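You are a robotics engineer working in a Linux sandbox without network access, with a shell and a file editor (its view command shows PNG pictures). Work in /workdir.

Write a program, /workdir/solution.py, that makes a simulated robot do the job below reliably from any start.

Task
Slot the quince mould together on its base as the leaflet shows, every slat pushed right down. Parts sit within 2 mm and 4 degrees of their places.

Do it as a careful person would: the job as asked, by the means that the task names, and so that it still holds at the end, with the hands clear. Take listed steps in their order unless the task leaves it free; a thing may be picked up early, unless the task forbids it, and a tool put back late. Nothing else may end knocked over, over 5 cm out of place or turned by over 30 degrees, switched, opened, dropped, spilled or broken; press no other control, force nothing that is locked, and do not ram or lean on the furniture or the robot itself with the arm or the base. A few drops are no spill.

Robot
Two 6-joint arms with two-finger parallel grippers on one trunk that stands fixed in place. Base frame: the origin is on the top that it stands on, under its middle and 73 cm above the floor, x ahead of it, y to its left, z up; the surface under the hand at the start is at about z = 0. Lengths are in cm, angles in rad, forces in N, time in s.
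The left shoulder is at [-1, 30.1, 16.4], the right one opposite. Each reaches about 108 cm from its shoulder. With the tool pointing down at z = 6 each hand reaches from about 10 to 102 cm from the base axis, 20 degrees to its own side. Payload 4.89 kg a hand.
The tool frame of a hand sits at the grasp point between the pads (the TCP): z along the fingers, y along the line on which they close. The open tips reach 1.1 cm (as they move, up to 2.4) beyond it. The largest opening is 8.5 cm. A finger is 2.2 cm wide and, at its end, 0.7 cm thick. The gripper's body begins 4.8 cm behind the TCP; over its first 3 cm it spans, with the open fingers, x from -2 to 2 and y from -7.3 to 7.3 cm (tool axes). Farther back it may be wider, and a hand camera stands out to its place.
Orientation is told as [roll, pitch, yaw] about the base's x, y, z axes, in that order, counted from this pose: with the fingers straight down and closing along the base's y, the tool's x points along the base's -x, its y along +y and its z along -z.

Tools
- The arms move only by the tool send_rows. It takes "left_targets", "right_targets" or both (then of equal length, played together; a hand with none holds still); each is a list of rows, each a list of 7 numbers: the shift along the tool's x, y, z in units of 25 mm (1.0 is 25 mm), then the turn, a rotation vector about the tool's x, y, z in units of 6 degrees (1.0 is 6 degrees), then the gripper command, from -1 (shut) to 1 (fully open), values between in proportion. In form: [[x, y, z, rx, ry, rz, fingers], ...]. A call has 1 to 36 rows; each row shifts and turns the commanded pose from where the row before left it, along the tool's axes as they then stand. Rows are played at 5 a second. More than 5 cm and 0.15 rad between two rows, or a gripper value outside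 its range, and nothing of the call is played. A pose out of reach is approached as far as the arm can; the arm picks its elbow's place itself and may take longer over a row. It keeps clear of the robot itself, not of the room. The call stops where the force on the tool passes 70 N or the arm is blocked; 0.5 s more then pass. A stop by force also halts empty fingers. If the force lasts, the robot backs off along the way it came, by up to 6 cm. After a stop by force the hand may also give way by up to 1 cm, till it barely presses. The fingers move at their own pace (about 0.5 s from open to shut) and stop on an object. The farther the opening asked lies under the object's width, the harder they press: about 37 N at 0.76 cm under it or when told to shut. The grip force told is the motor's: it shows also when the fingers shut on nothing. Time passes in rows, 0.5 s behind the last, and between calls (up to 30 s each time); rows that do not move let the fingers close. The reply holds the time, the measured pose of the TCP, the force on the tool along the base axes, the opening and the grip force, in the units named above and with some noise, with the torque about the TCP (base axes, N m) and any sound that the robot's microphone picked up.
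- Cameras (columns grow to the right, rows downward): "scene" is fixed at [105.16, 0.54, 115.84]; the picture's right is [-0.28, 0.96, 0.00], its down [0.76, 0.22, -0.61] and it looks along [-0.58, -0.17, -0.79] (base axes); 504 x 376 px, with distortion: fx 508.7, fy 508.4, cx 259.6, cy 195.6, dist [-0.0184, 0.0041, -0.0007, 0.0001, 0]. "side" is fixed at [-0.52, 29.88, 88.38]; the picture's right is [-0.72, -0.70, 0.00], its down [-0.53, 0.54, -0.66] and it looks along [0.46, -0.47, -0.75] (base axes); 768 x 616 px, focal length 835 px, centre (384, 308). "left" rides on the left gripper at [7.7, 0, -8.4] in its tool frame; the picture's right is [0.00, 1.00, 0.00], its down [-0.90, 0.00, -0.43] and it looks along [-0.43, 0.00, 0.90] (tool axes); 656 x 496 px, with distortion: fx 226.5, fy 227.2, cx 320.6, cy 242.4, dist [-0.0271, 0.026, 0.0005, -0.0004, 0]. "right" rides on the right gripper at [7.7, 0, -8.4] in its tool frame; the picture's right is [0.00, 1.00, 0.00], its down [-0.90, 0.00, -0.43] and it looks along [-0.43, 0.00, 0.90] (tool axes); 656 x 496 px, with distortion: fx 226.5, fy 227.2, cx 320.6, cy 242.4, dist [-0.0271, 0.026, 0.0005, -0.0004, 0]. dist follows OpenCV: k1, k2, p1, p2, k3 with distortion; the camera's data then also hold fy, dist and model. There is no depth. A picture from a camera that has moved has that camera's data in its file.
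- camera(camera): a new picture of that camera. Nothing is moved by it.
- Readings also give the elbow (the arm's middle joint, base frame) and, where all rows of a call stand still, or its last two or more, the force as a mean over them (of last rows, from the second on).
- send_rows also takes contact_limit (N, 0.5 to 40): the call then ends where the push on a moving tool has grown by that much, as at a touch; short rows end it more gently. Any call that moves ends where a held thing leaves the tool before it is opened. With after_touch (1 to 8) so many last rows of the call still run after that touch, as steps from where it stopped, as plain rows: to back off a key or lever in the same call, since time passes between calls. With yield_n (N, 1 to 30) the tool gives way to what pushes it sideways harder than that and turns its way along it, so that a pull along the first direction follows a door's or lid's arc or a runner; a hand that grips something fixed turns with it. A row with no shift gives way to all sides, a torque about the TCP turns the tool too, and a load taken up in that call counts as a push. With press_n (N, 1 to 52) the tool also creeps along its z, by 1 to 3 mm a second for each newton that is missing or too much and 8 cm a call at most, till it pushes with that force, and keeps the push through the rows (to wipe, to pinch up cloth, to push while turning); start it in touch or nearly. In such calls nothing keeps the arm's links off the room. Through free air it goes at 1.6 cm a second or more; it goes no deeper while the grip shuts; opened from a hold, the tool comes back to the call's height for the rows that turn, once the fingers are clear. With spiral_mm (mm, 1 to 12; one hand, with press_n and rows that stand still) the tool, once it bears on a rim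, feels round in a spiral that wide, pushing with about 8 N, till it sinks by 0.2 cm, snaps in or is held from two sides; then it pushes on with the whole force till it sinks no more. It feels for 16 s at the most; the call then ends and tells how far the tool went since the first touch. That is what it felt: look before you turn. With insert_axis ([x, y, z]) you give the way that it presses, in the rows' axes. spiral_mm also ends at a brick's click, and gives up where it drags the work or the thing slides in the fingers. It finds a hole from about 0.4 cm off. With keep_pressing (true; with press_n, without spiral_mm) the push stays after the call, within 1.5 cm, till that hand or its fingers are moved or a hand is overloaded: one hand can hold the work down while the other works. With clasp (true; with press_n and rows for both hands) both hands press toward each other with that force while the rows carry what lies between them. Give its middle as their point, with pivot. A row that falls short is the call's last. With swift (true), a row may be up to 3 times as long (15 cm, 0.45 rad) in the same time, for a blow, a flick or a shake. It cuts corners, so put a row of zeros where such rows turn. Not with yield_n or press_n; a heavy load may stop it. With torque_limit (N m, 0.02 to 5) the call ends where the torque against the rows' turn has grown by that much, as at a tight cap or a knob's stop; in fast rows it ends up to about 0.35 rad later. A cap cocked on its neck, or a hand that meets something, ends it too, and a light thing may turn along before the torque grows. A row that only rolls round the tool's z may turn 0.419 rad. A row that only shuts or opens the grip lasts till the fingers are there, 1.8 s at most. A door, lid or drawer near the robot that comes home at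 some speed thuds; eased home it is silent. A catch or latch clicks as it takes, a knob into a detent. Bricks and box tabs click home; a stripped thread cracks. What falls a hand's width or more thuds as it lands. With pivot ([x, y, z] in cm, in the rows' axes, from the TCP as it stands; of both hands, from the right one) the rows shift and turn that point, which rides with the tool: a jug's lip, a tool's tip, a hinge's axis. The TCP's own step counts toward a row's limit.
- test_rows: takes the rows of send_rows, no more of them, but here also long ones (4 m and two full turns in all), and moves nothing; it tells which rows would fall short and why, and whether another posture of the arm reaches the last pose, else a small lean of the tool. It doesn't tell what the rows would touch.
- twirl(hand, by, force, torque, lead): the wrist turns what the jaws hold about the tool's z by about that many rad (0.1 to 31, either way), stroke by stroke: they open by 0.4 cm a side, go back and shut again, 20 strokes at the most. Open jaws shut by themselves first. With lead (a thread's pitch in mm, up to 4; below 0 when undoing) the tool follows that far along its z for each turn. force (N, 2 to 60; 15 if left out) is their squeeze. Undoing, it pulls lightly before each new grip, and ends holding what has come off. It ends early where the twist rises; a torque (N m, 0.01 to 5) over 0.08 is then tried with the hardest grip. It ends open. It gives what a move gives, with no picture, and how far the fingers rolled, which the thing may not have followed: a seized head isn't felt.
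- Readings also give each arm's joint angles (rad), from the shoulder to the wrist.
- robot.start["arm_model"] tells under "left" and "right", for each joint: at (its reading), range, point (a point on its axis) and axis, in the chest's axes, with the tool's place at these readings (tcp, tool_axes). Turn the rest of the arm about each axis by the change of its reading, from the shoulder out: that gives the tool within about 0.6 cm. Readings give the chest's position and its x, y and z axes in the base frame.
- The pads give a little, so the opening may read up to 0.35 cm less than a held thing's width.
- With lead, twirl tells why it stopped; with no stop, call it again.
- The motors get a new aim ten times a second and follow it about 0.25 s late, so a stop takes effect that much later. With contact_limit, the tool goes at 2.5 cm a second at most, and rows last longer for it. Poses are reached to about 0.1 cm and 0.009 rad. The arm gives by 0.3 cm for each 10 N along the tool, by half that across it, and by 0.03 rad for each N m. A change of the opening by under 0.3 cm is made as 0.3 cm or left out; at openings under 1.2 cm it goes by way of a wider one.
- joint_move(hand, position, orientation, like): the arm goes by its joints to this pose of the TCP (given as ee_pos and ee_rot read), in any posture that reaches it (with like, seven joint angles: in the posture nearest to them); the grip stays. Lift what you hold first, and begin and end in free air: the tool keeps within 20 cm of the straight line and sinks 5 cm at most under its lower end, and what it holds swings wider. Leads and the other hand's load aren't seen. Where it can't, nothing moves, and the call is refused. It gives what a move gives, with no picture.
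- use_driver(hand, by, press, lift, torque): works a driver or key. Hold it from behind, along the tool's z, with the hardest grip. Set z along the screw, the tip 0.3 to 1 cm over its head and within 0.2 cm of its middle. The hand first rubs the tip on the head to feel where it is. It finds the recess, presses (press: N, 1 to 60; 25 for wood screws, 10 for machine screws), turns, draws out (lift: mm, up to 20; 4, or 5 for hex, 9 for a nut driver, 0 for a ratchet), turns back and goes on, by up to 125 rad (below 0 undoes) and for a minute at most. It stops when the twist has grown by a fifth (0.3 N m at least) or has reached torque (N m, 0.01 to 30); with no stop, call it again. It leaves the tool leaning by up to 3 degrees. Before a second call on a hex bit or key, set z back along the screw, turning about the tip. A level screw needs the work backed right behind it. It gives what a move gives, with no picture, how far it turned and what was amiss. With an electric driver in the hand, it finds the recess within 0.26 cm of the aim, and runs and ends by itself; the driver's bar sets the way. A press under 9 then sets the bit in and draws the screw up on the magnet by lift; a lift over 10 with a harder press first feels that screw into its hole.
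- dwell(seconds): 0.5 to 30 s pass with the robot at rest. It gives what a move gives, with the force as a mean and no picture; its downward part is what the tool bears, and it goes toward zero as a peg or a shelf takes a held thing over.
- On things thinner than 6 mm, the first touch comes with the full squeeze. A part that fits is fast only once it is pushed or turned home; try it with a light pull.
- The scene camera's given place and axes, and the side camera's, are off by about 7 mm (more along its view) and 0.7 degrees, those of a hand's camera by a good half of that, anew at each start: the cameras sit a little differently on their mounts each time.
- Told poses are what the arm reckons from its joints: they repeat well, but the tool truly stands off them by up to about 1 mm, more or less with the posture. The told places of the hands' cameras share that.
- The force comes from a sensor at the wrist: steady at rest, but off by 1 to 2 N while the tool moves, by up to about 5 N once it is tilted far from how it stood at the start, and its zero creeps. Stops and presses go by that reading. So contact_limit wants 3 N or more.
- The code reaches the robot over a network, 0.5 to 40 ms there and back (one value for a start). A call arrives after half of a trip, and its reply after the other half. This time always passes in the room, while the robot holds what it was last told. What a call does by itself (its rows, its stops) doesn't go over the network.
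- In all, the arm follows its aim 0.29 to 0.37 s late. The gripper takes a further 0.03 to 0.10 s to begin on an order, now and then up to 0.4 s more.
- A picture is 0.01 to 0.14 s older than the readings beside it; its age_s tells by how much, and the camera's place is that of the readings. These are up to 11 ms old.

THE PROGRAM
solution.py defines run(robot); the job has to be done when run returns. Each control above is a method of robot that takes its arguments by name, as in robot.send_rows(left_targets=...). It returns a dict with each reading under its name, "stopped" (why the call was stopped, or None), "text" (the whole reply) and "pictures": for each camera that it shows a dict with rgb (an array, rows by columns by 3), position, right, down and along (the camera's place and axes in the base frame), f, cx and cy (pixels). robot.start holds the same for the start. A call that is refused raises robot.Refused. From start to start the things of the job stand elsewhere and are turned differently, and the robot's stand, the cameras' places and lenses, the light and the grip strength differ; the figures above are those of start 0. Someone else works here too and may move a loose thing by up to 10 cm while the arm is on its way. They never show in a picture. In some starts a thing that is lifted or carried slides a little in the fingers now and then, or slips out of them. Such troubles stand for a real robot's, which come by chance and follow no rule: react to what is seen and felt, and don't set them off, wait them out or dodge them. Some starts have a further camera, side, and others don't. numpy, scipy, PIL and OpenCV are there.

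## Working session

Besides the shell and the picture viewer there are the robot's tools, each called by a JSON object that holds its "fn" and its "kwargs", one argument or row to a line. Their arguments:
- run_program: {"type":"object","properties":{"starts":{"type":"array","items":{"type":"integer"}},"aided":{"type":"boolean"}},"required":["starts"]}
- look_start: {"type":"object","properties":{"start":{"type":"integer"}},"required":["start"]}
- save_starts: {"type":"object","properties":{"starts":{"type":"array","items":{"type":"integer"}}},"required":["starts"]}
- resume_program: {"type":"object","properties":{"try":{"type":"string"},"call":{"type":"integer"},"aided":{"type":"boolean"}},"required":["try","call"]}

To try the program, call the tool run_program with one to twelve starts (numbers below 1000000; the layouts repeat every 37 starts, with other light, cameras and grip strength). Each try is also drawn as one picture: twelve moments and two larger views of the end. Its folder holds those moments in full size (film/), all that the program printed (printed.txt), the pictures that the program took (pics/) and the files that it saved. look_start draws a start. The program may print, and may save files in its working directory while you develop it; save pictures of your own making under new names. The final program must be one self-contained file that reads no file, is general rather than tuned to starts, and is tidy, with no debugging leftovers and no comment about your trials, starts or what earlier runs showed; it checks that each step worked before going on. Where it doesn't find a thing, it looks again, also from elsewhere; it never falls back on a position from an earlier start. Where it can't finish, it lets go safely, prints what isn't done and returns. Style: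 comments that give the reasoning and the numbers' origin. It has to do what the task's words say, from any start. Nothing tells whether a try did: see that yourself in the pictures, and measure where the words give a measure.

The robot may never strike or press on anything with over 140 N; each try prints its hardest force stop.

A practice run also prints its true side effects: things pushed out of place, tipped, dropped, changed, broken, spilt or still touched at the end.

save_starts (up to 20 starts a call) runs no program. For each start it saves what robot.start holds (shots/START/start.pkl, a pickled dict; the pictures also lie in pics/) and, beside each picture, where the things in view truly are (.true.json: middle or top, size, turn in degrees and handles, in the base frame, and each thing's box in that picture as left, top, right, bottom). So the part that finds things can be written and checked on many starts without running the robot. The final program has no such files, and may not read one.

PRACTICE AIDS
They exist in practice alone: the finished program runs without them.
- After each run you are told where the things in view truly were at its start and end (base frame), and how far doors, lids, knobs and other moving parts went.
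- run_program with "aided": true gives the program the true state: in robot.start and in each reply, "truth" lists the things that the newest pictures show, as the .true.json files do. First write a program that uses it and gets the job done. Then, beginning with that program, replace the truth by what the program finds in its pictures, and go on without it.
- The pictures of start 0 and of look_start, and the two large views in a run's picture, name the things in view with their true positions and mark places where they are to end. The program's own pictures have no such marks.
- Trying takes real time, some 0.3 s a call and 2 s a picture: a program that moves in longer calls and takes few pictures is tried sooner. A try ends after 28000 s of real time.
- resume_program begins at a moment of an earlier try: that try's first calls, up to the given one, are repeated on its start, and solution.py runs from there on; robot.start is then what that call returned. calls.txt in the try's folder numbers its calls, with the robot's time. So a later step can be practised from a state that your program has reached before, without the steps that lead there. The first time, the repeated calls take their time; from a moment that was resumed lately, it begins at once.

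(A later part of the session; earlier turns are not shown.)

```bash
cd /workdir && wc -l src/*.py && cat src/a_geom.py
```

```text
  455 src/a_geom.py
  175 src/b_scene.py
  234 src/c_find.py
  125 src/d_arm.py
  479 src/e_task.py
   59 src/z_debug.py
 1527 total
"""Slot the quince mould together."""
from collections import namedtuple
from contextlib import suppress
from itertools import permutations, product

import cv2
import numpy as np
from numpy.linalg import inv, norm
from scipy.ndimage import gaussian_filter1d
from scipy.optimize import least_squares
from scipy.spatial.transform import Rotation

BASE_TOP = 2.6
GROOVE_DEPTH = 0.7
MOULD_HEIGHT = 4.5
PLAY = 0.06
HOLDER_TOP = 1.8
HOLDER_FLOOR = 0.8
HOLDER_PITCH = 4.8
THICK, THIN = 1.0, 0.6
BEVEL = 0.2
NOTCH_PLAY = 0.045
NOTCH_DEPTH = 2.3
RAIL_PLACES = ((-5.6, THICK), (0.0, THIN), (5.6, THICK))
SLAT_PLACES = ((-9.3, THICK), (-3.1, THIN), (3.1, THIN), (9.3, THICK))

FLIP = np.diag([-1.0, 1.0, -1.0])
MOUNT = np.array([[0, 0.9023, 0.4311, -7.7],
                  [1, 0, 0, 0],
                  [0, 0.4311, -0.9023, 8.4],
                  [0, 0, 0, 1]])
MAX_OPENING = 8.5
TIP = 2.4
CARRY_Z = 14.5
SEARCH_Z = 17.0
SURVEY_Z = 30.0
SEAT_TOLERANCE = (0.25, 0.22, 0.35)
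MEETING = (28.0, 0.0, 25.0)
WOOD = 0.2
CELL = 0.33


class Trouble(Exception):
    """A step has failed in a way that the program cannot mend."""


class Setback(Exception):
    """A step has failed, and is worth another try."""


def pose(shift=(0, 0, 0), turn=(0, 0, 0)):
    T = np.eye(4)
    T[:3, :3] = Rotation.from_rotvec(turn).as_matrix()
    T[:3, 3] = shift
    return T


def at(x=0.0, y=0.0, z=0.0, yaw=0.0):
    return pose((x, y, z), (0, 0, yaw))


def rolled(angle):
    return pose(turn=(angle, 0, 0))


def pitched(angle):
    return pose(turn=(0, angle, 0))


def apply(T, points):
    return np.asarray(points, float) @ T[:3, :3].T + T[:3, 3]


def apply_all(poses, points, shift=True):
    return np.einsum("nij,mj->nmi", poses[:, :3, :3], points) + shift * poses[:, None, :3, 3]


def twist(T):
    return np.r_[T[:3, 3], Rotation.from_matrix(T[:3, :3]).as_rotvec()]


def yaw_of(T):
    return np.arctan2(T[1, 0], T[0, 0])


def wrap(angle, period=2 * np.pi):
    return (angle + period / 2) % period - period / 2


def levelled(T, z=None):
    return at(T[0, 3], T[1, 3], T[2, 3] if z is None else z, yaw_of(T))


def facing(T, yaw=0.0):
    """T or T turned half round, whichever points nearer to the given yaw."""
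    return T if abs(wrap(yaw_of(T) - yaw)) <= np.pi / 2 else T @ at(yaw=np.pi)


# ------------------------------------------------------------------ boxes: (pose, half size)
def box(x, y, z):
    """The box that spans these three ranges."""
    low, high = np.transpose([x, y, z])
    return pose((low + high) / 2), np.abs(high - low) / 2


def carried(T, boxes):
    return [(T @ Q, half) for Q, half in boxes]


def tip_reach(opening):
    """The fingers swing on links 5.72 long, so their tips reach 2.4 beyond the TCP when shut and 1.1 when open."""
    return np.sqrt(5.72 ** 2 - (opening / 2 - 0.55) ** 2) - 3.28


def gripper(opening):
    """Fingers, knuckles and body in the hand's frame, as the hand's own camera shows them."""
    y, z = opening / 2, -tip_reach(opening)
    fingers = [box((-wide, wide), (s * y, s * (y + thick)), (z + low, z + high)) for s in (-1, 1)
               for wide, thick, low, high in ((1.15, 0.9, 0, 1), (1.15, 1.45, 1, 4.2), (1.9, 3.2, 4.2, 6.2))]
    span = 6.1 + 0.15 * opening
    return fingers + [box((-2, 2), (-span, span), (4.6, 8.2)), box((-3.4, 3.4), (-3.8, 3.8), (6.1, 12.7))]


def whole_hand(opening):
    """The gripper with its camera and the wrist."""
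    return gripper(opening) + [box((-10, 0), (-3, 3), (6.8, 12)), box((-6, 6), (-6, 6), (14, 30))]


def clearance(poses, boxes, obstacles):
    """For each pose, the least gap between the boxes that it carries and the obstacles; not above 0 if they meet."""
    gaps = np.full(len(poses), np.inf)
    for (T, own), (Q, other) in product(boxes, obstacles):
        relative = inv(Q) @ poses @ T
        R = relative[:, :3, :3]
        # Two boxes that don't meet are parted along an axis of one of them, or across one axis of each.
        mine = R.transpose(0, 2, 1)
        crossed = np.cross(mine[:, :, None], np.eye(3)).reshape(-1, 9, 3)
        crossed = crossed + (1e-9, 0, 0)
        axes = np.hstack([mine, np.broadcast_to(np.eye(3), R.shape), crossed / norm(crossed, axis=2, keepdims=True)])
        apart = np.abs(axes @ relative[:, :3, 3:])[..., 0] - np.abs(axes @ R) @ own - np.abs(axes) @ other
        gaps = np.minimum(gaps, apart.max(1))
    return gaps


def free_path(eye, rays, boxes, margin):
    """How far each unit ray from eye gets before it meets one of the boxes."""
    distance = np.full(len(rays), 1e3)
    for T, half in boxes:
        start, ray = apply(inv(T), eye), rays @ T[:3, :3] + 1e-12
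        a, b = (-half - margin - start) / ray, (half + margin - start) / ray
        enter, leave = np.minimum(a, b).max(1), np.maximum(a, b).min(1)
        distance = np.where((enter < leave) & (leave > 0), np.minimum(distance, enter), distance)
    return distance


# ------------------------------------------------------------------ edge models
ANY, DARKER, LINE, RIM = range(4)


def edge(a, b, out, kind, step=0.3, trim=0.2):
    a, b = np.array(a, float), np.array(b, float)
    length = norm(b - a)
    along = (b - a) / length
    s = np.linspace(trim, length - trim, max(3, int(length / step)))
    return np.hstack([a + s[:, None] * along, np.tile(np.r_[along, out, kind], (len(s), 1))])


def rectangle(y, hx, hy, kind, inward=False):
    k = -1 if inward else 1
    sides = []
    for s in (-1, 1):
        sides.append(edge((-hx, y + s * hy, 0), (hx, y + s * hy, 0), (0, s * k, 0), kind))
        sides.append(edge((s * hx, y - hy, 0), (s * hx, y + hy, 0), (s * k, 0, 0), kind, step=0.2))
    return np.vstack(sides)


def flowers():
    petal, arc = np.meshgrid(np.arange(6) * np.pi / 3, np.linspace(-1.5, 1.5, 7))
    ray = lambda a: np.stack([np.cos(a), np.sin(a), 0 * a], -1).reshape(-1, 3)
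    out = ray(petal + arc)
    ring = np.hstack([0.98 * ray(petal) + 0.445 * out, np.cross((0, 0, 1), out), out,
                      np.full((len(out), 1), LINE)])
    return np.vstack([ring + np.r_[x, y, np.zeros(8)] for x in (-6.125, 0, 6.125) for y in (-2.71, 2.71)])


def moved(edges, T):
    R = T[:3, :3]
    return np.hstack([apply(T, edges[:, :3]), edges[:, 3:6] @ R.T, edges[:, 6:9] @ R.T, edges[:, 9:]])


class Part:
    """A rail or a slat. Its frame is in the middle of its top edge, x along it and z up."""

    def __init__(self, name, is_rail, thickness, holder, slot, place):
        self.name, self.is_rail, self.thickness, self.holder = name, is_rail, thickness, holder
        self.length, self.height = (23.0, 5.2) if is_rail else (15.0, 4.5)
        self.slot = at(y=slot * HOLDER_PITCH, z=HOLDER_FLOOR - HOLDER_TOP + self.height)
        self.place = place
        # The usual grasp: deep, and on a slat 2.6 off its middle so that the fingers go between the rails.
        self.hold = at(0, 0, 0.7) if is_rail else at(-2.6, 0, 0.5)
        self.where = "holder"  # then "hand", "base", or "loose" if it is anywhere else
        self.grasp = None  # its pose in the hand's frame
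        self.width = thickness  # what the fingers span in that grasp
        self.ready = True  # whether it can be set in from that grasp
        self.seen = None  # its pose in the last search for a loose part
        self.near = None  # where to begin that search
        cuts = [-self.length / 2]
        for x, width in SLAT_PLACES if is_rail else RAIL_PLACES:
            cuts += [x - width / 2 - NOTCH_PLAY, x + width / 2 + NOTCH_PLAY]
        cuts.append(self.length / 2)
        corners = np.array([(x, 0, z) for a, b in zip(cuts[::2], cuts[1::2]) for x, z in (
            (a, -NOTCH_DEPTH), (a, -BEVEL), (a + BEVEL, 0), (b - BEVEL, 0), (b, -BEVEL), (b, -NOTCH_DEPTH))])
        corners[[0, -1], 2] = -self.height
        # Clockwise round the face; a slat is a rail's shape turned over.
        self.corners = corners if is_rail else corners * (-1, 1, -1) - (0, 0, self.height)
        self.sides = list(zip(self.corners, np.roll(self.corners, -1, axis=0)))

    def lose(self, near):
        self.where, self.seen, self.near = "loose", None, near[:2, 3].copy()

    def box(self, T):
        return T @ at(z=-self.height / 2), np.array([self.length, self.thickness, self.height]) / 2

    def outline(self):
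        """The edges round both faces, and for each the normals of the two sides on which it can be seen."""
        edges, normals = [], []
        for a, b in self.sides:
            if norm(b - a) > 0.5:
                out = np.cross(b - a, (0, 1, 0)) / norm(b - a)
                outer = abs(a[2] - b[2]) > 3 or max(abs((a + b)[2] + self.height) - self.height, -1) > -0.01
                for face in np.array([(0, -1, 0), (0, 1, 0)]):
                    edges.append(edge(a + face * self.thickness / 2, b + face * self.thickness / 2, out, ANY, step=0.45))
                    normals += [(face, out if outer else face)] * len(edges[-1])
        return np.vstack(edges), np.array(normals)

    def top_edges(self, eye):
        """The top's long edges, and those edges across the thickness that show from the point eye."""
        half = np.array([0, self.thickness / 2, 0])
        edges = [edge(a + s * half, b + s * half, s * half, ANY, trim=0.1)
                 for a, b in self.sides if a[2] == b[2] == 0 for s in (-1, 1)]
        face = self.corners[:, ::2].astype(np.float32)
        sight = (eye - self.corners)[:, ::2]
        sight /= norm(sight, axis=1, keepdims=True)
        taken = []
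        for k in np.argsort(np.abs(self.corners[:, 2] + BEVEL)):
            corner = self.corners[k]
            clear = all(cv2.pointPolygonTest(face, tuple(corner[::2] + d * sight[k]), False) < 0
                        for d in (0.05, 0.3, 0.6, 1.2, 2.0))
            if clear and corner[2] > -3 and all(norm(sight[k] - other) > 0.014 for other in taken):
                taken.append(sight[k])
                edges.append(edge(corner - half, corner + half, (1, 0, 0), ANY, step=0.12, trim=0.13))
        return np.vstack(edges)


class Board:
    """The base or a holder: a flat block with grooves. Its frame is in the middle of its top."""

    def __init__(self, name, half, top):
        self.name, self.half, self.top = name, half, top
        self.pose = None

    def box(self):
        return self.pose @ at(z=-self.top / 2), np.array([*self.half, self.top / 2])


# ------------------------------------------------------------------ pictures
def direction(d):
    """Which of 8 directions, 22.5 degrees apart, a line along d in a picture has."""
    return np.round(np.arctan2(d[..., 1], d[..., 0]) * 8 / np.pi).astype(int) % 8


class View:
    """One picture with its camera."""

    def __init__(self, picture, eye_error, opening):
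        self.rgb = picture["rgb"].astype(np.float32)
        self.told = np.eye(4)
        axes = np.stack([picture["right"], picture["down"], picture["along"]], 1)
        self.told[:3, :3] = Rotation.from_matrix(axes).as_matrix()
        self.told[:3, 3] = picture["position"]
        self.calibrated = eye_error is not None
        self.camera = self.told @ eye_error if self.calibrated else self.told
        self.hand = self.told @ inv(MOUNT)
        self.focal = np.array([picture["f"], picture.get("fy", picture["f"])])
        self.centre = np.array([picture["cx"], picture["cy"]])
        self.dist = picture.get("dist", np.zeros(5))
        self.maps = {}
        self.boxes = carried(self.hand, gripper(opening))

    @property
    def eye(self):
        return self.camera[:3, 3]

    def project(self, points):
        q = (points - self.eye) @ self.camera[:3, :3]
        depth = np.maximum(q[..., 2], 1e-3)
        x, y = q[..., 0] / depth, q[..., 1] / depth
        r = x * x + y * y
        k1, k2, p1, p2, k3 = self.dist
        gain = 1 + np.minimum(r, 4) * (k1 + np.minimum(r, 4) * (k2 + np.minimum(r, 4) * k3))
        bent = np.stack([x * gain + 2 * p1 * x * y + p2 * (r + 2 * x * x),
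                         y * gain + p1 * (r + 2 * y * y) + 2 * p2 * x * y], -1)
        return np.clip(bent * self.focal + self.centre, -1e4, 1e4)

    def sees(self, points, boxes=(), margin=0.1):
        uv = self.project(points)
        size = np.array(self.rgb.shape[1::-1])
        inside = ((uv > 4) & (uv < size - 5)).all(1)
        distance = norm(points - self.eye, axis=1)
        free = free_path(self.eye, (points - self.eye) / distance[:, None], self.boxes + list(boxes), margin)
        return inside & (distance < free + 0.4 + 2 * margin)

    def sample(self, uv, image=None):
        uv, image = uv.astype(np.float32), self.rgb if image is None else image
        return cv2.remap(image, uv[..., 0], uv[..., 1], cv2.INTER_LINEAR, borderMode=cv2.BORDER_REPLICATE)

    def find_edges(self, edges, reach):
        """Search across each model edge point, reach pixels either way."""
        uv = self.project(edges[:, :3])
        along = self.project(edges[:, :3] + 0.01 * edges[:, 3:6]) - uv
        along /= norm(along, axis=1, keepdims=True) + 1e-12
        across = np.stack([-along[:, 1], along[:, 0]], 1)
        outward = self.project(edges[:, :3] + 0.01 * edges[:, 6:9]) - uv
        across *= np.sign(np.sum(across * outward, 1, keepdims=True))
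        step, pad = 0.25, 8
        s = step * np.arange(-round(reach / step) - pad, round(reach / step) + pad + 1)
        line = uv[:, None] + s[:, None] * across[:, None]
        colour = sum(self.sample(line + k * along[:, None]) for k in (-0.8, 0, 0.8)) / 3
        slope = gaussian_filter1d(colour, 0.6 / step, axis=1, order=1) / step
        bend = gaussian_filter1d(colour.mean(2), 0.6 / step, axis=1, order=2) / step ** 2
        change = norm(slope, axis=2) / np.sqrt(3)
        rim = np.maximum(2 * (slope[..., 1] - slope[..., 0]), 0.5 * change)
        strength = np.choose(edges[:, 9:].astype(int), [change, -slope.mean(2), bend, rim])
        strength = strength / (colour.mean(2) + 25)
        a, b, c = strength[:, pad - 1:-pad - 1], strength[:, pad:-pad], strength[:, pad + 1:-pad + 1]
        peaks = np.where((b >= a) & (b > c), b, 0) * (1 - 0.5 * (s[pad:-pad] / reach) ** 2)
        pick = np.arange(len(uv)), peaks.argmax(1)
        a, b, c = a[pick], b[pick], c[pick]
        found = (peaks[pick] > 0) & (b > 0.025)
        offset = s[pick[1] + pad] + step * np.where(found, (a - c) / (2 * (a - 2 * b + c) - 1e-9), 0)
        return uv + offset[:, None] * across, across, found

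    def edge_maps(self, blur):
        """For each of 8 directions, how close every pixel is to an edge that runs that way (0 to 1)."""
        if blur not in self.maps:
            smooth = cv2.GaussianBlur(self.rgb, (0, 0), 0.8)
            gy, gx = np.gradient(smooth, axis=(0, 1))
            tensor = ((gx + 1j * gy) ** 2).mean(2)
            strength = (np.sqrt(np.abs(tensor)) / (smooth.mean(2) + 25)).astype(np.float32)
            normal = np.angle(tensor) / 2
            v, u = np.indices(strength.shape, np.float32)
            crest = np.clip((strength - 0.01) / 0.025, 0, 1)
            for s in (-1, 1):
                crest *= strength >= cv2.remap(strength, u + s * np.cos(normal), v + s * np.sin(normal), cv2.INTER_LINEAR)
            lines = [crest * (np.abs(wrap(normal - np.pi / 2 - k * np.pi / 8, np.pi)) < 0.33) for k in range(8)]
            self.maps[blur] = np.minimum(1, [cv2.GaussianBlur(m, (0, 0), blur) * blur * 2.5 for m in lines])
        return self.maps[blur]

    def cells(self, points, along):
        """Where edges at these points (arrays of any shape) fall in the edge maps, and whether inside them."""
        uv = self.project(points)
        k = direction(self.project(points + 0.05 * along) - uv)
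        pixel = np.round(uv).astype(int)
        nearest = np.clip(pixel, 0, np.array(self.rgb.shape[1::-1]) - 1)
        return k, nearest, (nearest == pixel).all(-1)

    def support(self, points, along, blur):
        """How well the picture bears out edges at these points; 0 outside it."""
        k, pixel, inside = self.cells(points, along)
        return self.edge_maps(blur)[k, pixel[..., 1], pixel[..., 0]] * inside

    def redness(self):
        """Log of red over green, counted from the cloth: paper has about 0.13, and wood over 0.28."""
        smooth = cv2.GaussianBlur(self.rgb, (0, 0), 1) + 8
        ratio = np.log(smooth[..., 0] / smooth[..., 1])
        return ratio - np.percentile(ratio, 8)

    def rays(self, uv):
        """The unit directions, in the base frame, in which these pixels look."""
        flat = cv2.undistortPoints((uv - self.centre)[:, None] / self.focal, np.eye(3), np.array(self.dist))[:, 0]
        rays = np.c_[flat, np.ones(len(flat))] @ self.camera[:3, :3].T
        return rays / norm(rays, axis=1, keepdims=True)

    def plan(self, z):
        """The picture redrawn on the plane at height z: grid points, their redness, and which are in sight."""
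        reach = 1.3 * (self.eye[2] - z)
        xs, ys = (np.arange(c - reach, c + reach, CELL) for c in self.eye[:2])
        grid = np.stack(np.meshgrid(xs, ys, [z]), -1)[:, :, 0]
        seen = self.sees(grid.reshape(-1, 3), margin=0.3).reshape(grid.shape[:2])
        return grid, self.sample(self.project(grid), self.redness()), seen

    def wood_blocks(self, half, z, count=5):
        """The likeliest poses of a wooden rectangle of that size on the cloth."""
        grid, redness, seen = self.plan(z)
        wood = np.where(seen, np.clip((redness - WOOD) / 0.08, -1, 1), 0).astype(np.float32)
        n = int((np.hypot(*half) + 3) / CELL)
        u, v = np.meshgrid(*[np.arange(-n, n + 1) * CELL] * 2)
        best, best_yaw = np.full(wood.shape, -9.0), np.zeros(wood.shape)
        for yaw in np.radians(np.arange(-90, 90, 2.5)):
            c, s = np.cos(yaw), np.sin(yaw)
            out = np.maximum(np.abs(c * u + s * v) - half[0], np.abs(c * v - s * u) - half[1])
            inner, band, ring = out < 0, (out < 0) & (out > -1.5), (out >= 0) & (out < 1.5)
            kernel = inner / inner.sum() + band / band.sum() - ring / ring.sum()
            score = cv2.filter2D(wood, -1, kernel.astype(np.float32), borderType=cv2.BORDER_CONSTANT)
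            best_yaw[score > best] = yaw
            best = np.maximum(best, score)
        poses = []
        for _ in range(count):
            k = np.unravel_index(best.argmax(), best.shape)
            if best[k] < 1.2:
                break
            poses.append(at(*grid[k][:2], z, best_yaw[k]))
            best[norm(grid - grid[k], axis=2) < 2.5] = -9
        return poses



Fit = namedtuple("Fit", "pose share count")


def fit(views, model, start, spread, reaches=(6, 3, 1.5, 1.5)):
    """The pose near start that lays a thing's edges on those in the pictures.

    model(view, pose) gives the edges in sight; spread is how far each of the six coordinates may be
    expected to be off. Also told: how many edge points were found within 0.8 px, and their share.
    The share is the lower of that of the lengthwise and of the other edges, since a model that is
    shifted along the grooves still fits all lengthwise ones.
    """
    spread = np.maximum(np.asarray(spread, float), 1e-5)
    x = np.zeros(6)

    def placed(x):
        return start @ pose(x[:3], x[3:])

    def miss(x):
        return np.concatenate([np.sum((view.project(apply(placed(x), edges[:, :3])) - target) * across, 1)
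                               for view, edges, target, across, _ in matches])

    for reach in reaches:
        sighted = [(view, model(view, placed(x))) for view in views]
        matches = [(view, edges, *view.find_edges(moved(edges, placed(x)), reach))
                   for view, edges in sighted if len(edges) >= 15]
        if not matches:
            return Fit(start, 0.0, 0)
        found = np.concatenate([match[4] for match in matches])
        for _ in range(4):
            r = miss(x)
            J = np.stack([(miss(x + 1e-4 * e) - r) / 1e-4 for e in np.eye(6)], 1)
            w = found / (1 + (r / (0.25 * reach)) ** 2)
            x = x - np.linalg.solve(J.T @ (J * w[:, None]) + np.diag(spread ** -2.0),
                                    J.T @ (w * r) + x / spread ** 2)
    good = found & (np.abs(miss(x)) < 0.8)
    lengthwise = np.concatenate([np.abs(match[1][:, 3]) > 0.7 for match in matches])
    share = min((good[kind].sum() + 2 * good.mean()) / (kind.sum() + 2) for kind in (lengthwise, ~lengthwise))
    return Fit(placed(x), share, int(good.sum()))
```

```bash
cd /workdir && cat src/b_scene.py src/d_arm.py
```

```text
# ------------------------------------------------------------------ what is known of the table
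class Scene:
    """The boards and parts, and where the pictures last showed them."""

    def __init__(self):
        self.base = Board("base", (13.0, 8.5), BASE_TOP)
        rail_holder = Board("rail holder", (12.7, 7.2), HOLDER_TOP)
        slat_holder = Board("slat holder", (8.7, 9.6), HOLDER_TOP)
        self.boards = [self.base, rail_holder, slat_holder]
        # In the leaflet's order: the rails, the two thin slats, the two end slats.
        self.rails = [Part(name, True, RAIL_PLACES[k][1], rail_holder, k - 1, at(0, RAIL_PLACES[k][0], MOULD_HEIGHT))
                      for name, k in (("middle rail", 1), ("first side rail", 0), ("second side rail", 2))]
        self.slats = [Part(name, False, SLAT_PLACES[k][1], slat_holder, 1.5 - k,
                           at(SLAT_PLACES[k][0], 0, MOULD_HEIGHT, np.pi / 2))
                      for name, k in (("first thin slat", 1), ("second thin slat", 2),
                                      ("first end slat", 0), ("second end slat", 3))]
        self.parts = self.rails + self.slats
        self.leaflet = []

    def standing_on(self, board):
        """The parts that stand in the board, with their poses in its frame."""
        if board is self.base:
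            return [(p, p.place) for p in self.parts if p.where == "base"]
        return [(p, p.slot) for p in self.parts if p.where == "holder" and p.holder is board]

    def poses(self, without=None):
        """The parts on the table whose poses are known, with these."""
        poses = [(p, board.pose @ T) for board in self.boards if board.pose is not None for p, T in self.standing_on(board)]
        poses = [(p, T if p.seen is None else p.seen) for p, T in poses]
        poses += [(p, p.seen) for p in self.parts if p.where == "loose" and p.seen is not None]
        return [(p, T) for p, T in poses if p is not without]

    def boxes(self, without=None):
        """All that is known to stand on the table."""
        boards = [board.box() for board in self.boards if board.pose is not None]
        return self.leaflet + boards + [p.box(T) for p, T in self.poses(without)]

    def edges(self, view, without=None):
        """Points, close together, on all edges of known things that this view may show."""
        edges = [moved(p.outline()[0], T) for p, T in self.poses(without)]
        for board in self.boards:
            if board.pose is not None:
                edges.append(moved(self.board_model(board)(view, board.pose), board.pose))
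                edges.append(moved(rectangle(0, *board.half, ANY), board.pose @ at(z=-board.top)))
        edges = np.vstack(edges)
        edges = edges[view.sees(edges[:, :3], self.boxes(without), margin=0)]
        return np.vstack([edges + np.c_[s * edges[:, 3:6], np.zeros((len(edges), 7))] for s in (-0.15, 0, 0.15)])

    def spot_leaflet(self, views):
        """The leaflet faces the robot and leans back by 0.35 rad. Its foot is the nearest paper beyond the base."""
        paper = []
        for view in views:
            grid, redness, seen = view.plan(0)
            patches = seen & (np.abs(redness - 0.13) < 0.05)
            paper.append(grid[cv2.erode(patches.astype(np.uint8), np.ones((9, 3))) > 0])
        paper = np.vstack(paper)
        paper = paper[(paper[:, 0] > self.base.pose[0, 3] + 6) & (np.abs(paper[:, 1] - self.base.pose[1, 3]) < 35)]
        if len(paper) > 200:
            foot = np.percentile(paper[:, 0], 1)
            right, left = np.percentile(paper[paper[:, 0] < foot + 2, 1], (1, 99))
            self.leaflet = [(at(foot - 1.2, (left + right) / 2) @ pitched(0.35) @ at(10, 0, 13), np.array([10, (left - right) / 2 + 3, 16]))]
            log("leaflet", foot, right, left)  # DBG

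    def board_model(self, board):
        """Only empty grooves show a rim, and the flowers are lost in shade once slats surround them."""
        standing = self.standing_on(board)
        if board is self.base:
            empty = [(p, p.place) for p in self.rails if p.where != "base"]
        else:
            empty = [(p, p.slot) for p in self.parts if p.holder is board and p.where != "holder"]
        marks = [rectangle(0, *board.half, RIM)]
        marks += [rectangle(T[1, 3], p.length / 2 + PLAY, p.thickness / 2 + PLAY, DARKER, inward=True) for p, T in empty]
        if board is self.base and all(p.is_rail for p, _ in standing):
            marks.append(flowers())

        def model(view, T):
            tops = [moved(p.top_edges(apply(inv(T @ Q), view.eye)), Q) for p, Q in standing if board is not self.base]
            edges = np.vstack(marks + tops)
            return edges[view.sees(apply(T, edges[:, :3]), [p.box(T @ Q) for p, Q in standing])]
        return model

    def spot(self, views, board, search=False):
        """The board's pose in these views, or None. It is looked for where it was, with search also elsewhere."""
        model, view = self.board_model(board), views[0]
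        # Boards lie flat, but an uncalibrated camera makes them seem a little off the table.
        spread = [1, 1, 0.1, 0.004, 0.004, 0.1] if view.calibrated else [1, 1, 0.4, 0.015, 0.015, 0.1]

        def fits():
            if board.pose is not None:
                yield fit(views, model, board.pose, spread, (3, 2, 1.5, 1.5))
                yield fit(views, model, board.pose, spread, (10, 6, 3, 1.5, 1.5))
            if search:
                starts = [facing(T, 0 if board.pose is None else yaw_of(board.pose))
                          for T in view.wood_blocks(board.half, board.top)]
                starts = [levelled(fit(views, model, T, spread, (12, 8, 5)).pose, board.top) for T in starts]
                yield from sorted((fit(views, model, T, spread) for T in starts), key=lambda f: -f.share)

        for found in fits():
            log(" spot", view.no, board.name, fmt(found.pose), round(found.share, 2), found.count)  # DBG
            if found.share > (0.62 if board is self.base else 0.55) and found.count > 80:
                board.pose = levelled(found.pose, board.top)
                return found.pose
        return None

    def top_model(self, part, others=()):
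        def model(view, T):
            edges = part.top_edges(apply(inv(T), view.eye))
            return edges[view.sees(apply(T, edges[:, :3]), others, margin=0)]
        return model

    def stands_at(self, views, part, T):
        """Fit of a part that should stand at T. In its groove it may lean by up to 0.15 rad either way."""
        foot = at(z=-part.height)
        model = self.top_model(part, self.boxes(without=part))
        fits = [fit(views, model, T @ foot @ rolled(lean) @ inv(foot), [0.1, 0.15, 0.2, 0, 0.02, 0.01], (4, 2, 1.5))
                for lean in (0, -0.06, 0.06, -0.13, 0.13)]
        return max(fits, key=lambda f: f.share + 0.15 * (f is fits[0]))

    def review(self, views):
        """After a fall: note anew how the boards lie, and how the parts that stand in them lean."""
        self.spot_leaflet(views)
        for board in self.boards:
            self.spot(views, board)
            for part, T in self.standing_on(board):
                found = self.stands_at(views, part, board.pose @ T)
                part.seen = found.pose if found.share > 0.4 else None


def grasp_in(view, part):
    """Where the part sits in the fingers now, and how well the picture bears that out (0 to 1).

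    It can only move in the plane of the pads. A grid of such slides is scored against the picture,
    the best are refined, and one of them replaces the old grasp only if it is clearly better.
    """
    pads = at(z=-1.3)

    def model(view, T):
        edges = part.top_edges(apply(inv(T), view.eye))
        points = apply(T, edges[:, :3])
        return edges[view.sees(points, margin=0) & (np.abs(apply(inv(view.hand), points)[:, 0]) > 1.5)]

    def scores(grasps, like, blur):
        edges = model(view, view.hand @ like)
        # The edges across the part tell how it slid; of the long ones, the near stretch tells its depth.
        across = np.abs(edges[:, 4]) > 0.5
        weight = np.where(across, 1, norm(apply(view.hand @ like, edges[:, :3]) - view.eye, axis=1) ** -2)
        for kind in (across, ~across):
            weight[kind] *= 0.5 / (weight[kind].sum() + 1e-9)
        poses = view.hand @ grasps
        seen = view.support(apply_all(poses, edges[:, :3]), apply_all(poses, edges[:, 3:6], False), blur) @ weight
        # Weight pulls a part down, and turns it only if it is held off its middle, as a slat is.
        change = inv(pads) @ grasps @ inv(part.grasp) @ pads
        x, z, pitch = change[:, 0, 3], change[:, 2, 3], change[:, 0, 2]
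        odd = (x / 0.3) ** 2 + (z / np.where(z > 0, 0.3, 4)) ** 2
        odd += (pitch / np.where((pitch > 0) | part.is_rail, 0.04, 0.3)) ** 2
        return seen - 0.25 * odd / (odd + 2)

    def refined(grasp, spread):
        grasp = inv(view.hand) @ fit([view], model, view.hand @ grasp, spread, (3, 1.5, 1.5)).pose
        return grasp, scores(grasp[None], grasp, 0.8)[0]

    kept, score = refined(part.grasp, [0.1, 0.05, 0.05, 0, 0.005, 0.005])
    turned = np.array([pads @ pitched(a) @ inv(pads) @ kept for a in np.arange(-0.36, 0.2, 0.012)])
    shifts = np.array([at(x, 0, z) for x in np.arange(-0.3, 0.31, 0.1) for z in np.arange(-2.6, 0.81, 0.1)])
    grid = (shifts[:, None] @ turned).reshape(-1, 4, 4)
    rough = scores(grid, kept, 1.5)
    slid = []
    for _ in range(5):
        best = grid[rough.argmax()]
        rough[(norm(grid[:, :3, 3] - best[:3, 3], axis=1) < 0.25) & (np.abs(grid[:, 0, 2] - best[0, 2]) < 0.03)] = -1
        slid.append(refined(best, [0.1, 0.05, 0.1, 0, 0.008, 0.005]))
    other = max(slid, key=lambda s: s[1])
    return other if other[1] > score + 0.08 else (kept, score)


# ------------------------------------------------------------------ the arms
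class Arm:
    """One arm. Rows add to the commanded pose, so that pose is tracked here as aim."""

    def __init__(self, robot, side):
        self.robot, self.side = robot, side
        self.sign = 1 if side == "left" else -1
        self.reply = robot.start
        self.opening = MAX_OPENING
        self.bias = np.zeros(3)
        self.eye_error = None
        self.aim = self.measured()
        self.held = None
        x, y = robot.start["arm_model"][side]["point"][0][:2]
        self.foot = box((x - 8, x + 8), (y - 8, y + 8), (0, 24))
        # Stretched out sideways, the upper arm stands upright and out of the other hand's way.
        # The way there leads round the leaflet, through the gate.
        self.rest = at(52, 52 * self.sign, SURVEY_Z)
        self.gate = at(32, 46 * self.sign, SURVEY_Z)

    @property
    def parked(self):
        return norm(self.aim[:3, 3] - self.rest[:3, 3]) < 2

    def read(self, name):
        return np.array(self.reply[f"{self.side}_{name}"], float)

    def measured(self):
        T = np.eye(4)
        T[:3, :3] = Rotation.from_euler("xyz", self.read("ee_rot")).as_matrix()
        T[:3, 3] = self.read("ee_pos") + self.bias
        return T

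    def rows(self, goals, step, turn):
        rows = []
        for start, goal in zip([self.aim, *goals], goals):
            shift, spin = goal[:3, 3] - start[:3, 3], twist(inv(start) @ goal)[3:]
            n = max(1, int(np.ceil(max(norm(shift) / step, norm(spin) / turn))))
            for k in range(n):
                R = start[:3, :3] @ Rotation.from_rotvec(spin * k / n).as_matrix()
                rows.append([*FLIP @ R.T @ shift / n / 2.5, *FLIP @ spin / n / np.radians(6)])
        return rows

    def targets(self, rows):
        return {f"{self.side}_targets": [[*map(float, row), 2 * self.opening / MAX_OPENING - 1] for row in rows]}

    def reaches(self, goals):
        try:
            text = self.robot.test_rows(**self.targets(self.rows(goals, 10, 0.4)))["text"]
        except self.robot.Refused:
            return False
        if "short" in text: log("  no reach", self.side, fmt(goals[-1]), text[text.find("(row"):][:70])  # DBG
        return "short" not in text

    def move(self, *goals, opening=None, step=4.0, turn=0.13, rest=0, **limits):
        """Go through the goals in straight lines, then stand for rest rows. False if it didn't get there."""
        if opening is not None:
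            self.opening = min(opening, MAX_OPENING)
        rows = self.rows(goals, step, turn) + [np.zeros(6)] * rest
        self.aim = goals[-1].copy() if goals else self.aim
        for k in range(0, len(rows), 36):
            self.reply = self.robot.send_rows(**self.targets(rows[k:k + 36]), **limits)
            note(self)  # DBG
            if self.reply["stopped"] or "out of reach" in self.reply["text"]:
                self.aim = self.measured()
                self.check_hold()
                return False
        self.check_hold()
        return True

    def check_hold(self):
        """Shut fingers read zero; on the thinnest part they read 0.6."""
        if self.held is not None and self.read("grip_width") < 0.25:
            part, self.held = self.held, None
            part.lose(self.aim)
            raise Setback(f"the {part.name} slipped out of the fingers")

    def go(self, *goals, **how):
        if not self.move(*goals, **how):
            raise Setback(f"the {self.side} arm was held up")

    def rise(self, z, **how):
        if self.aim[2, 3] < z:
            self.move(at(z=z - self.aim[2, 3]) @ self.aim, **how)

    def route(self, goal, z):
        """Up to height z, across, and down to the goal. The wrist can't turn through the far side."""
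        def over(T):
            return at(z=max(0.0, z - T[2, 3])) @ T

        start = self.gate if self.parked else over(self.aim)
        stops = [start, over(goal), goal]
        if abs(yaw_of(goal) - yaw_of(start)) > 3:
            stops.insert(1, at(*(start[:3, 3] + stops[1][:3, 3]) / 2, (yaw_of(goal) + yaw_of(start)) / 2))
        return [T for T, before in zip(stops, [self.aim, *stops]) if T is goal or not np.allclose(T, before)]

    def travel(self, goal, z=CARRY_Z, **how):
        self.go(*self.route(goal, z), rest=1, **how)

    def park(self):
        if not self.parked:
            self.go(*self.route(self.gate, CARRY_Z + 6), self.rest)

    def set_fingers(self, opening):
        self.move(opening=opening, rest=3)
        return float(self.read("grip_width"))

    def force(self):
        """The force on the hand as a mean at rest, where it is good to 0.5 N."""
        self.move(rest=3)
        return self.read("wrist_force")

    def look(self, free=True):
        """A picture from the hand's camera. Its told pose is finer than the tool's, so it trims the aim."""
        reply = self.robot.camera(camera=self.side)
        truth(self, reply)  # DBG
        view = View(reply["pictures"][self.side], self.eye_error, float(self.read("grip_width")))
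        view.no = shot(self, reply["pictures"][self.side])  # DBG
        self.bias += 0.5 * (view.hand[:3, 3] - self.measured()[:3, 3])
        if free:
            error = twist(inv(self.aim) @ view.hand)
            self.aim = self.aim @ pose(0.25 * error[:3], 0.25 * error[3:])
        return view
```

```bash
cd /workdir && cat src/c_find.py
```

```text
# ------------------------------------------------------------------ finding a part that has fallen
SHARP, WIDE = 0.8, 1.5


class Search:
    """Finds a part in any pose, from several views.

    Straight edges that the known things don't explain are placed in space from pairs of views. The part
    is laid along each such line, rolled round it and slid along it, and the best poses are refined.
    """

    def __init__(self, scene, views, part):
        self.views, self.part, self.boards = views, part, scene.boards
        self.boxes = scene.boxes(without=part)
        self.edges, self.normals = part.outline()
        self.worth = [self.weigh(view, scene.edges(view, without=part)) for view in views]
        self.depth = [self.sight(view) for view in views]

    @staticmethod
    def weigh(view, known_edges):
        """What an edge of the part is worth at each pixel, for two blurs and 8 directions.

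        That is 0.7 on a sharp edge, -0.3 on plain wood, -1 away from wood and 0 on a known thing's edge.
        """
        k, pixel, _ = view.cells(known_edges[:, :3], known_edges[:, 3:6])
        known = np.zeros((8, *view.rgb.shape[:2]), np.uint8)
        for dk in (-1, 0, 1):
            known[(k + dk) % 8, pixel[:, 1], pixel[:, 0]] = 1
        new = np.array([cv2.dilate(m, np.ones((3, 3))) == 0 for m in known])
        wood = cv2.dilate(view.redness(), np.ones((7, 7))) > WOOD
        return {blur: np.where(wood, new * (view.edge_maps(blur) - 0.3), -1) for blur in (SHARP, WIDE)}

    def sight(self, view):
        """How far each pixel sees before it meets the hand or a known thing."""
        v, u = np.indices(view.rgb.shape[:2])
        pixels = np.stack([u, v], -1)[::2, ::2]
        rays = view.rays(pixels.reshape(-1, 2) + 0.5)
        depth = np.minimum(free_path(view.eye, rays, self.boxes, 0), free_path(view.eye, rays, view.boxes, 0.3))
        return depth.reshape(pixels.shape[:2])[v // 2, u // 2] + 0.4

    def evidence(self, points, along, blur):
        """The worth of edges at these points in each view. One seen end on, or hidden, tells nothing."""
        found = []
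        for view, worth, depth in zip(self.views, self.worth, self.depth):
            k, pixel, inside = view.cells(points, along)
            u, v = pixel[..., 0], pixel[..., 1]
            distance = norm(points - view.eye, axis=-1)
            broadside = 1 - (np.sum((points - view.eye) * along, -1) / distance) ** 2
            found.append(worth[blur][k, v, u] * broadside * (inside & (distance < depth[v, u])))
        return np.array(found)

    def lines(self, count):
        """The end points of the likeliest new straight edges in space."""
        rays = []
        for view, worth in zip(self.views, self.worth):
            grey = (70 * np.log1p(view.rgb[..., 1] / 8)).astype(np.uint8)
            ends = cv2.createLineSegmentDetector(cv2.LSD_REFINE_STD, 0.8, 0.6, 1.0).detect(grey)[0].reshape(-1, 2, 2)
            ends = np.clip(ends, 0, np.array(grey.shape[::-1]) - 1)
            d = ends[:, 1] - ends[:, 0]
            u, v = np.linspace(ends[:, 0], ends[:, 1], 12).round().astype(int).transpose(2, 0, 1)
            ends = ends[(norm(d, axis=1) > 18) & (worth[SHARP][direction(d), v, u].mean(0) > 0)]
            rays.append(view.rays(ends.reshape(-1, 2)).reshape(-1, 2, 3))
        lines = []
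        for (a, own), (b, others) in permutations(zip(self.views, rays), 2):
            planes = np.cross(others[:, 0], others[:, 1])
            depth = (planes @ (b.eye - a.eye))[:, None, None] / (np.einsum("mk,nek->mne", planes, own) + 1e-9)
            ends = (a.eye + depth[..., None] * own).reshape(-1, 2, 3)
            length = norm(ends[:, 1] - ends[:, 0], axis=1)
            lines.append(ends[(np.abs(ends[..., 2] - 6.3) < 6.5).all(1) & (length > 2.5) & (length < self.part.length + 1)])
        lines = np.vstack(lines)
        span = lines[:, 1] - lines[:, 0]
        length = norm(span, axis=1)
        score = self.evidence(np.linspace(lines[:, 0], lines[:, 1], 12), span / length[:, None], SHARP).mean((0, 1))
        score *= np.sqrt(length)
        best = []
        while len(best) < count and score.max(initial=0) > 0:
            k = score.argmax()
            best.append(lines[k])
            near = norm(np.cross(lines - lines[k, 0], span[k] / length[k]), axis=2) < 0.25
            score[near.all(1)] = 0
        return best

    def scores(self, poses, blur, chosen=slice(None)):
        """The mean evidence for the part's edges. Those across it count double, since grain runs lengthwise."""
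        edges, normals = self.edges[chosen], self.normals[chosen]
        points = apply_all(poses, edges[:, :3])
        found = self.evidence(points, apply_all(poses, edges[:, 3:6], False), blur)
        for view, seen in zip(self.views, found):
            eyes = apply_all(inv(poses), view.eye[None])[:, 0]
            seen *= (np.einsum("nk,msk->nms", eyes, normals) > np.einsum("mk,msk->ms", edges[:, :3], normals)).any(2)
        weight = np.where(np.abs(edges[:, 3]) > 0.5, 1, 2)
        # No part lies below the table's or a board's top, but for an upright one in a groove.
        ground = np.max([board.top * (np.abs(apply(inv(board.pose), points)[..., :2]) < np.subtract(board.half, 0.3)).all(2)
                         for board in self.boards], 0)
        sunk = (ground - points[..., 2]).max(1) - np.where(np.abs(poses[:, 2, 2]) > 0.9, 1.2, 0.4)
        return found.mean(0) @ weight / weight.sum() - 0.1 * np.maximum(sunk, 0)

    def along_line(self, line):
        """Likely poses in which one of the part's four long edges lies on the line."""
        part, length = self.part, norm(line[1] - line[0])
        frame = pose(line.mean(0), Rotation.align_vectors([line[1] - line[0]], [(1, 0, 0)])[0].as_rotvec())
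        rolls = np.array([rolled(a) for a in np.arange(0, 2 * np.pi, 0.07)])
        poses = np.vstack([frame @ rolls @ at(0, s * part.thickness / 2, z) for s in (-1, 1) for z in (0, part.height)])
        beside = (np.abs(self.edges[:, 3]) > 0.5) & (np.abs(self.edges[:, 0]) < length / 2)
        rough = self.scores(poses, SHARP, np.flatnonzero(beside)[::3 if length > 8 else 1])
        room = (part.length - length + 3) / 2
        slides = np.array([at(s) for s in np.arange(-room, room, 0.3)])
        found = []
        for _ in range(round(2 * length)):
            k = rough.argmax()
            rough[max(k - 1, 0):k + 2] = -2
            slid = poses[k] @ slides
            found.append(slid[self.scores(slid, WIDE, slice(0, None, 3)).argmax()])
        return found

    def model(self, view, T):
        eye = apply(inv(T), view.eye)
        edges = self.edges[(np.einsum("mk,msk->ms", eye - self.edges[:, :3], self.normals) > 0).any(1)]
        return edges[view.sees(apply(T, edges[:, :3]), self.boxes, margin=0)]

    def best(self, guesses):
        """The part's likeliest pose and its score."""
        poses = np.array([*guesses, *(T for line in self.lines(100) for T in self.along_line(line))])
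        rough = self.scores(poses, WIDE)
        tops = apply_all(poses, np.array([(0, 0, 0), (0, 0, -self.part.height)]))
        starts = list(guesses)
        for _ in range(20):
            starts.append(poses[rough.argmax()])
            rough[(norm(tops - tops[rough.argmax()], axis=2) < 0.3).all(1)] = -2
        poses = np.array([fit(self.views, self.model, T, [0.5, 0.5, 0.5, 0.2, 0.1, 0.1], (4, 2.5, 1.5)).pose for T in starts])
        scores = self.scores(poses, SHARP)
        self.all = poses, scores  # DBG
        return poses[scores.argmax()], scores.max()


# ------------------------------------------------------------------ ways to take up a loose part
Hold = namedtuple("Hold", "grasp width roll ready cost")


def holds(part):
    """All grasps to choose from: by the faces from either long edge, and by the long edges from either face.

    The pads sit between the notches. The cost grows for a shallow or slanting grip, and by about
    1 for each time that the part must change hands before it can be set in.
    """
    usual = -part.hold[0, 3]
    places = (0, -6.2, 6.2, -7.3, 7.3) if part.is_rail else (2.6, -2.6, 3.6, -3.6)
    found = []
    for x, roll, pitch in product(places, (0, 1, -1, 2), (0, 0.3, -0.3, 0.7, -0.7)):
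        if roll % 2:
            width, across = part.height, part.thickness
            depths = across + np.array([1.3, 0.6, 0.1, -0.05, -0.2])
        else:
            width, across = part.thickness, part.height
            depths = part.hold[2, 3] + TIP - np.array([0, 0.7, 1.4])
        ready = roll == 0 and abs(x) == usual and abs(pitch) < 0.5
        if x * pitch < 0 and not ready:
            continue  # It would lean into the other hand's way.
        if ready:
            cost = 0.4 * (x != usual)
        else:
            cost = 1 if roll % 2 and x != 0 else 2.5
            cost += 0.4 * (not part.is_rail and x > 0) + 0.03 * abs(x)
        for depth in depths:
            hand = at(x, 0, -part.height / 2) @ rolled(roll * np.pi / 2) @ at(z=across / 2 - depth)
            hand = hand @ pitched(pitch) @ at(z=tip_reach(width))
            found.append(Hold(inv(hand), width, roll, ready, cost + 1.5 * abs(pitch) + 0.4 * (depths[0] - depth)))
    return found


def free_holds(part, T, obstacles):
    """The grasps of the part at T that come from within 50 degrees of above and touch nothing else.

    Each comes with the part's pose as it counts it (its two ends are alike) and the opening to come in with.
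    """
    found = []
    for Q, roll in product((T, T @ at(yaw=np.pi)), (0, 1, -1, 2)):
        options = [hold for hold in holds(part) if hold.roll == roll and (Q @ inv(hold.grasp))[2, 2] > 0.64]
        if not options:
            continue
        hands, width = np.array([Q @ inv(hold.grasp) for hold in options]), options[0].width
        free = clearance(hands, whole_hand(width), obstacles) > 0
        for margin in (0.9, 0.35):
            hand = whole_hand(width + 2 * margin)
            fits = free & np.all([clearance(hands @ at(z=back), hand, obstacles + [part.box(T)]) > 0 for back in (0, 4)], 0)
            found += [(hold._replace(cost=hold.cost + 3 * (1 - H[2, 2]) + 0.9 - margin), Q, width + 2 * margin)
                      for hold, H, ok in zip(options, hands, fits) if ok]
            free &= ~fits
    return found


def drags(part, T, obstacles):
    """Ways to slide the part at T into the open with the shut fingertips: cost, the hand's pose on it, shift."""
    middle, half = part.box(T)
    up = np.argmax(np.abs(middle[2, :3]))
    top = middle[:3, 3] + middle[:3, up] * half[up] * np.sign(middle[2, up])
    found = []
    for heading, distance in product(yaw_of(T) + np.arange(4) * np.pi / 2, (2.5, 5, 7, 9.5)):
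        shift = distance * np.array([np.cos(heading), np.sin(heading), 0])
        way = np.array([pose(k * shift) for k in np.linspace(0, 1, 6)])
        # It touches things already, so what counts is that it goes no deeper into any of them.
        gaps = [np.minimum(clearance(way, [(middle, half)], [thing]), 0) for thing in obstacles]
        if any(gap.min() < gap[0] - 0.2 for gap in gaps):
            continue
        cost = min([hold.cost for hold, _, _ in free_holds(part, way[-1] @ T, obstacles)], default=6) + 0.15 * distance
        for yaw in wrap(yaw_of(T) + np.array([0, np.pi / 2]), np.pi):
            hand = at(*top, yaw) @ at(z=TIP)
            if (clearance(way @ at(z=0.3) @ hand, whole_hand(0), obstacles) > 0.1).all():
                found.append((cost + 0.1 * abs(yaw), hand, shift))
    return found


def meetings(part, giver_sign):
    """Ways to pass the held part on: cost, its pose, and the taker's grasp with the part's pose as that counts it.

    The hands meet in a V, each leaning to its own arm's side, one on the part's faces and one on its edges.
    """
    found = []
    for hold, ends, swing in product(holds(part), (np.eye(4), at(yaw=np.pi)), (0, 0.3, -0.3)):
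        giver, taker = inv(part.grasp), ends @ inv(hold.grasp)
        if hold.width == part.width or abs(taker[0, 2]) > 0.5:
            continue
        up, left = giver[:3, 2] + taker[:3, 2], giver_sign * (giver[:3, 2] - taker[:3, 2])
        T = np.eye(4)
        T[:3, :3] = [axis / norm(axis) for axis in (np.cross(left, up), left, up)]
        T = at(*MEETING, swing) @ T @ at(z=part.height / 2)
        turned = sum(abs(yaw_of(T @ hand)) for hand in (giver, taker))
        found.append((hold.cost + 0.2 * turned, T, hold, T @ ends))
    hand = carried(inv(part.grasp), whole_hand(part.width + 2))
    takers = np.array([inv(T) @ Q @ inv(hold.grasp) for _, T, hold, Q in found])
    free = clearance(takers, whole_hand(found[0][2].width + 3), hand) > 0.5
    return [way for way, ok in zip(found, free) if ok]
```

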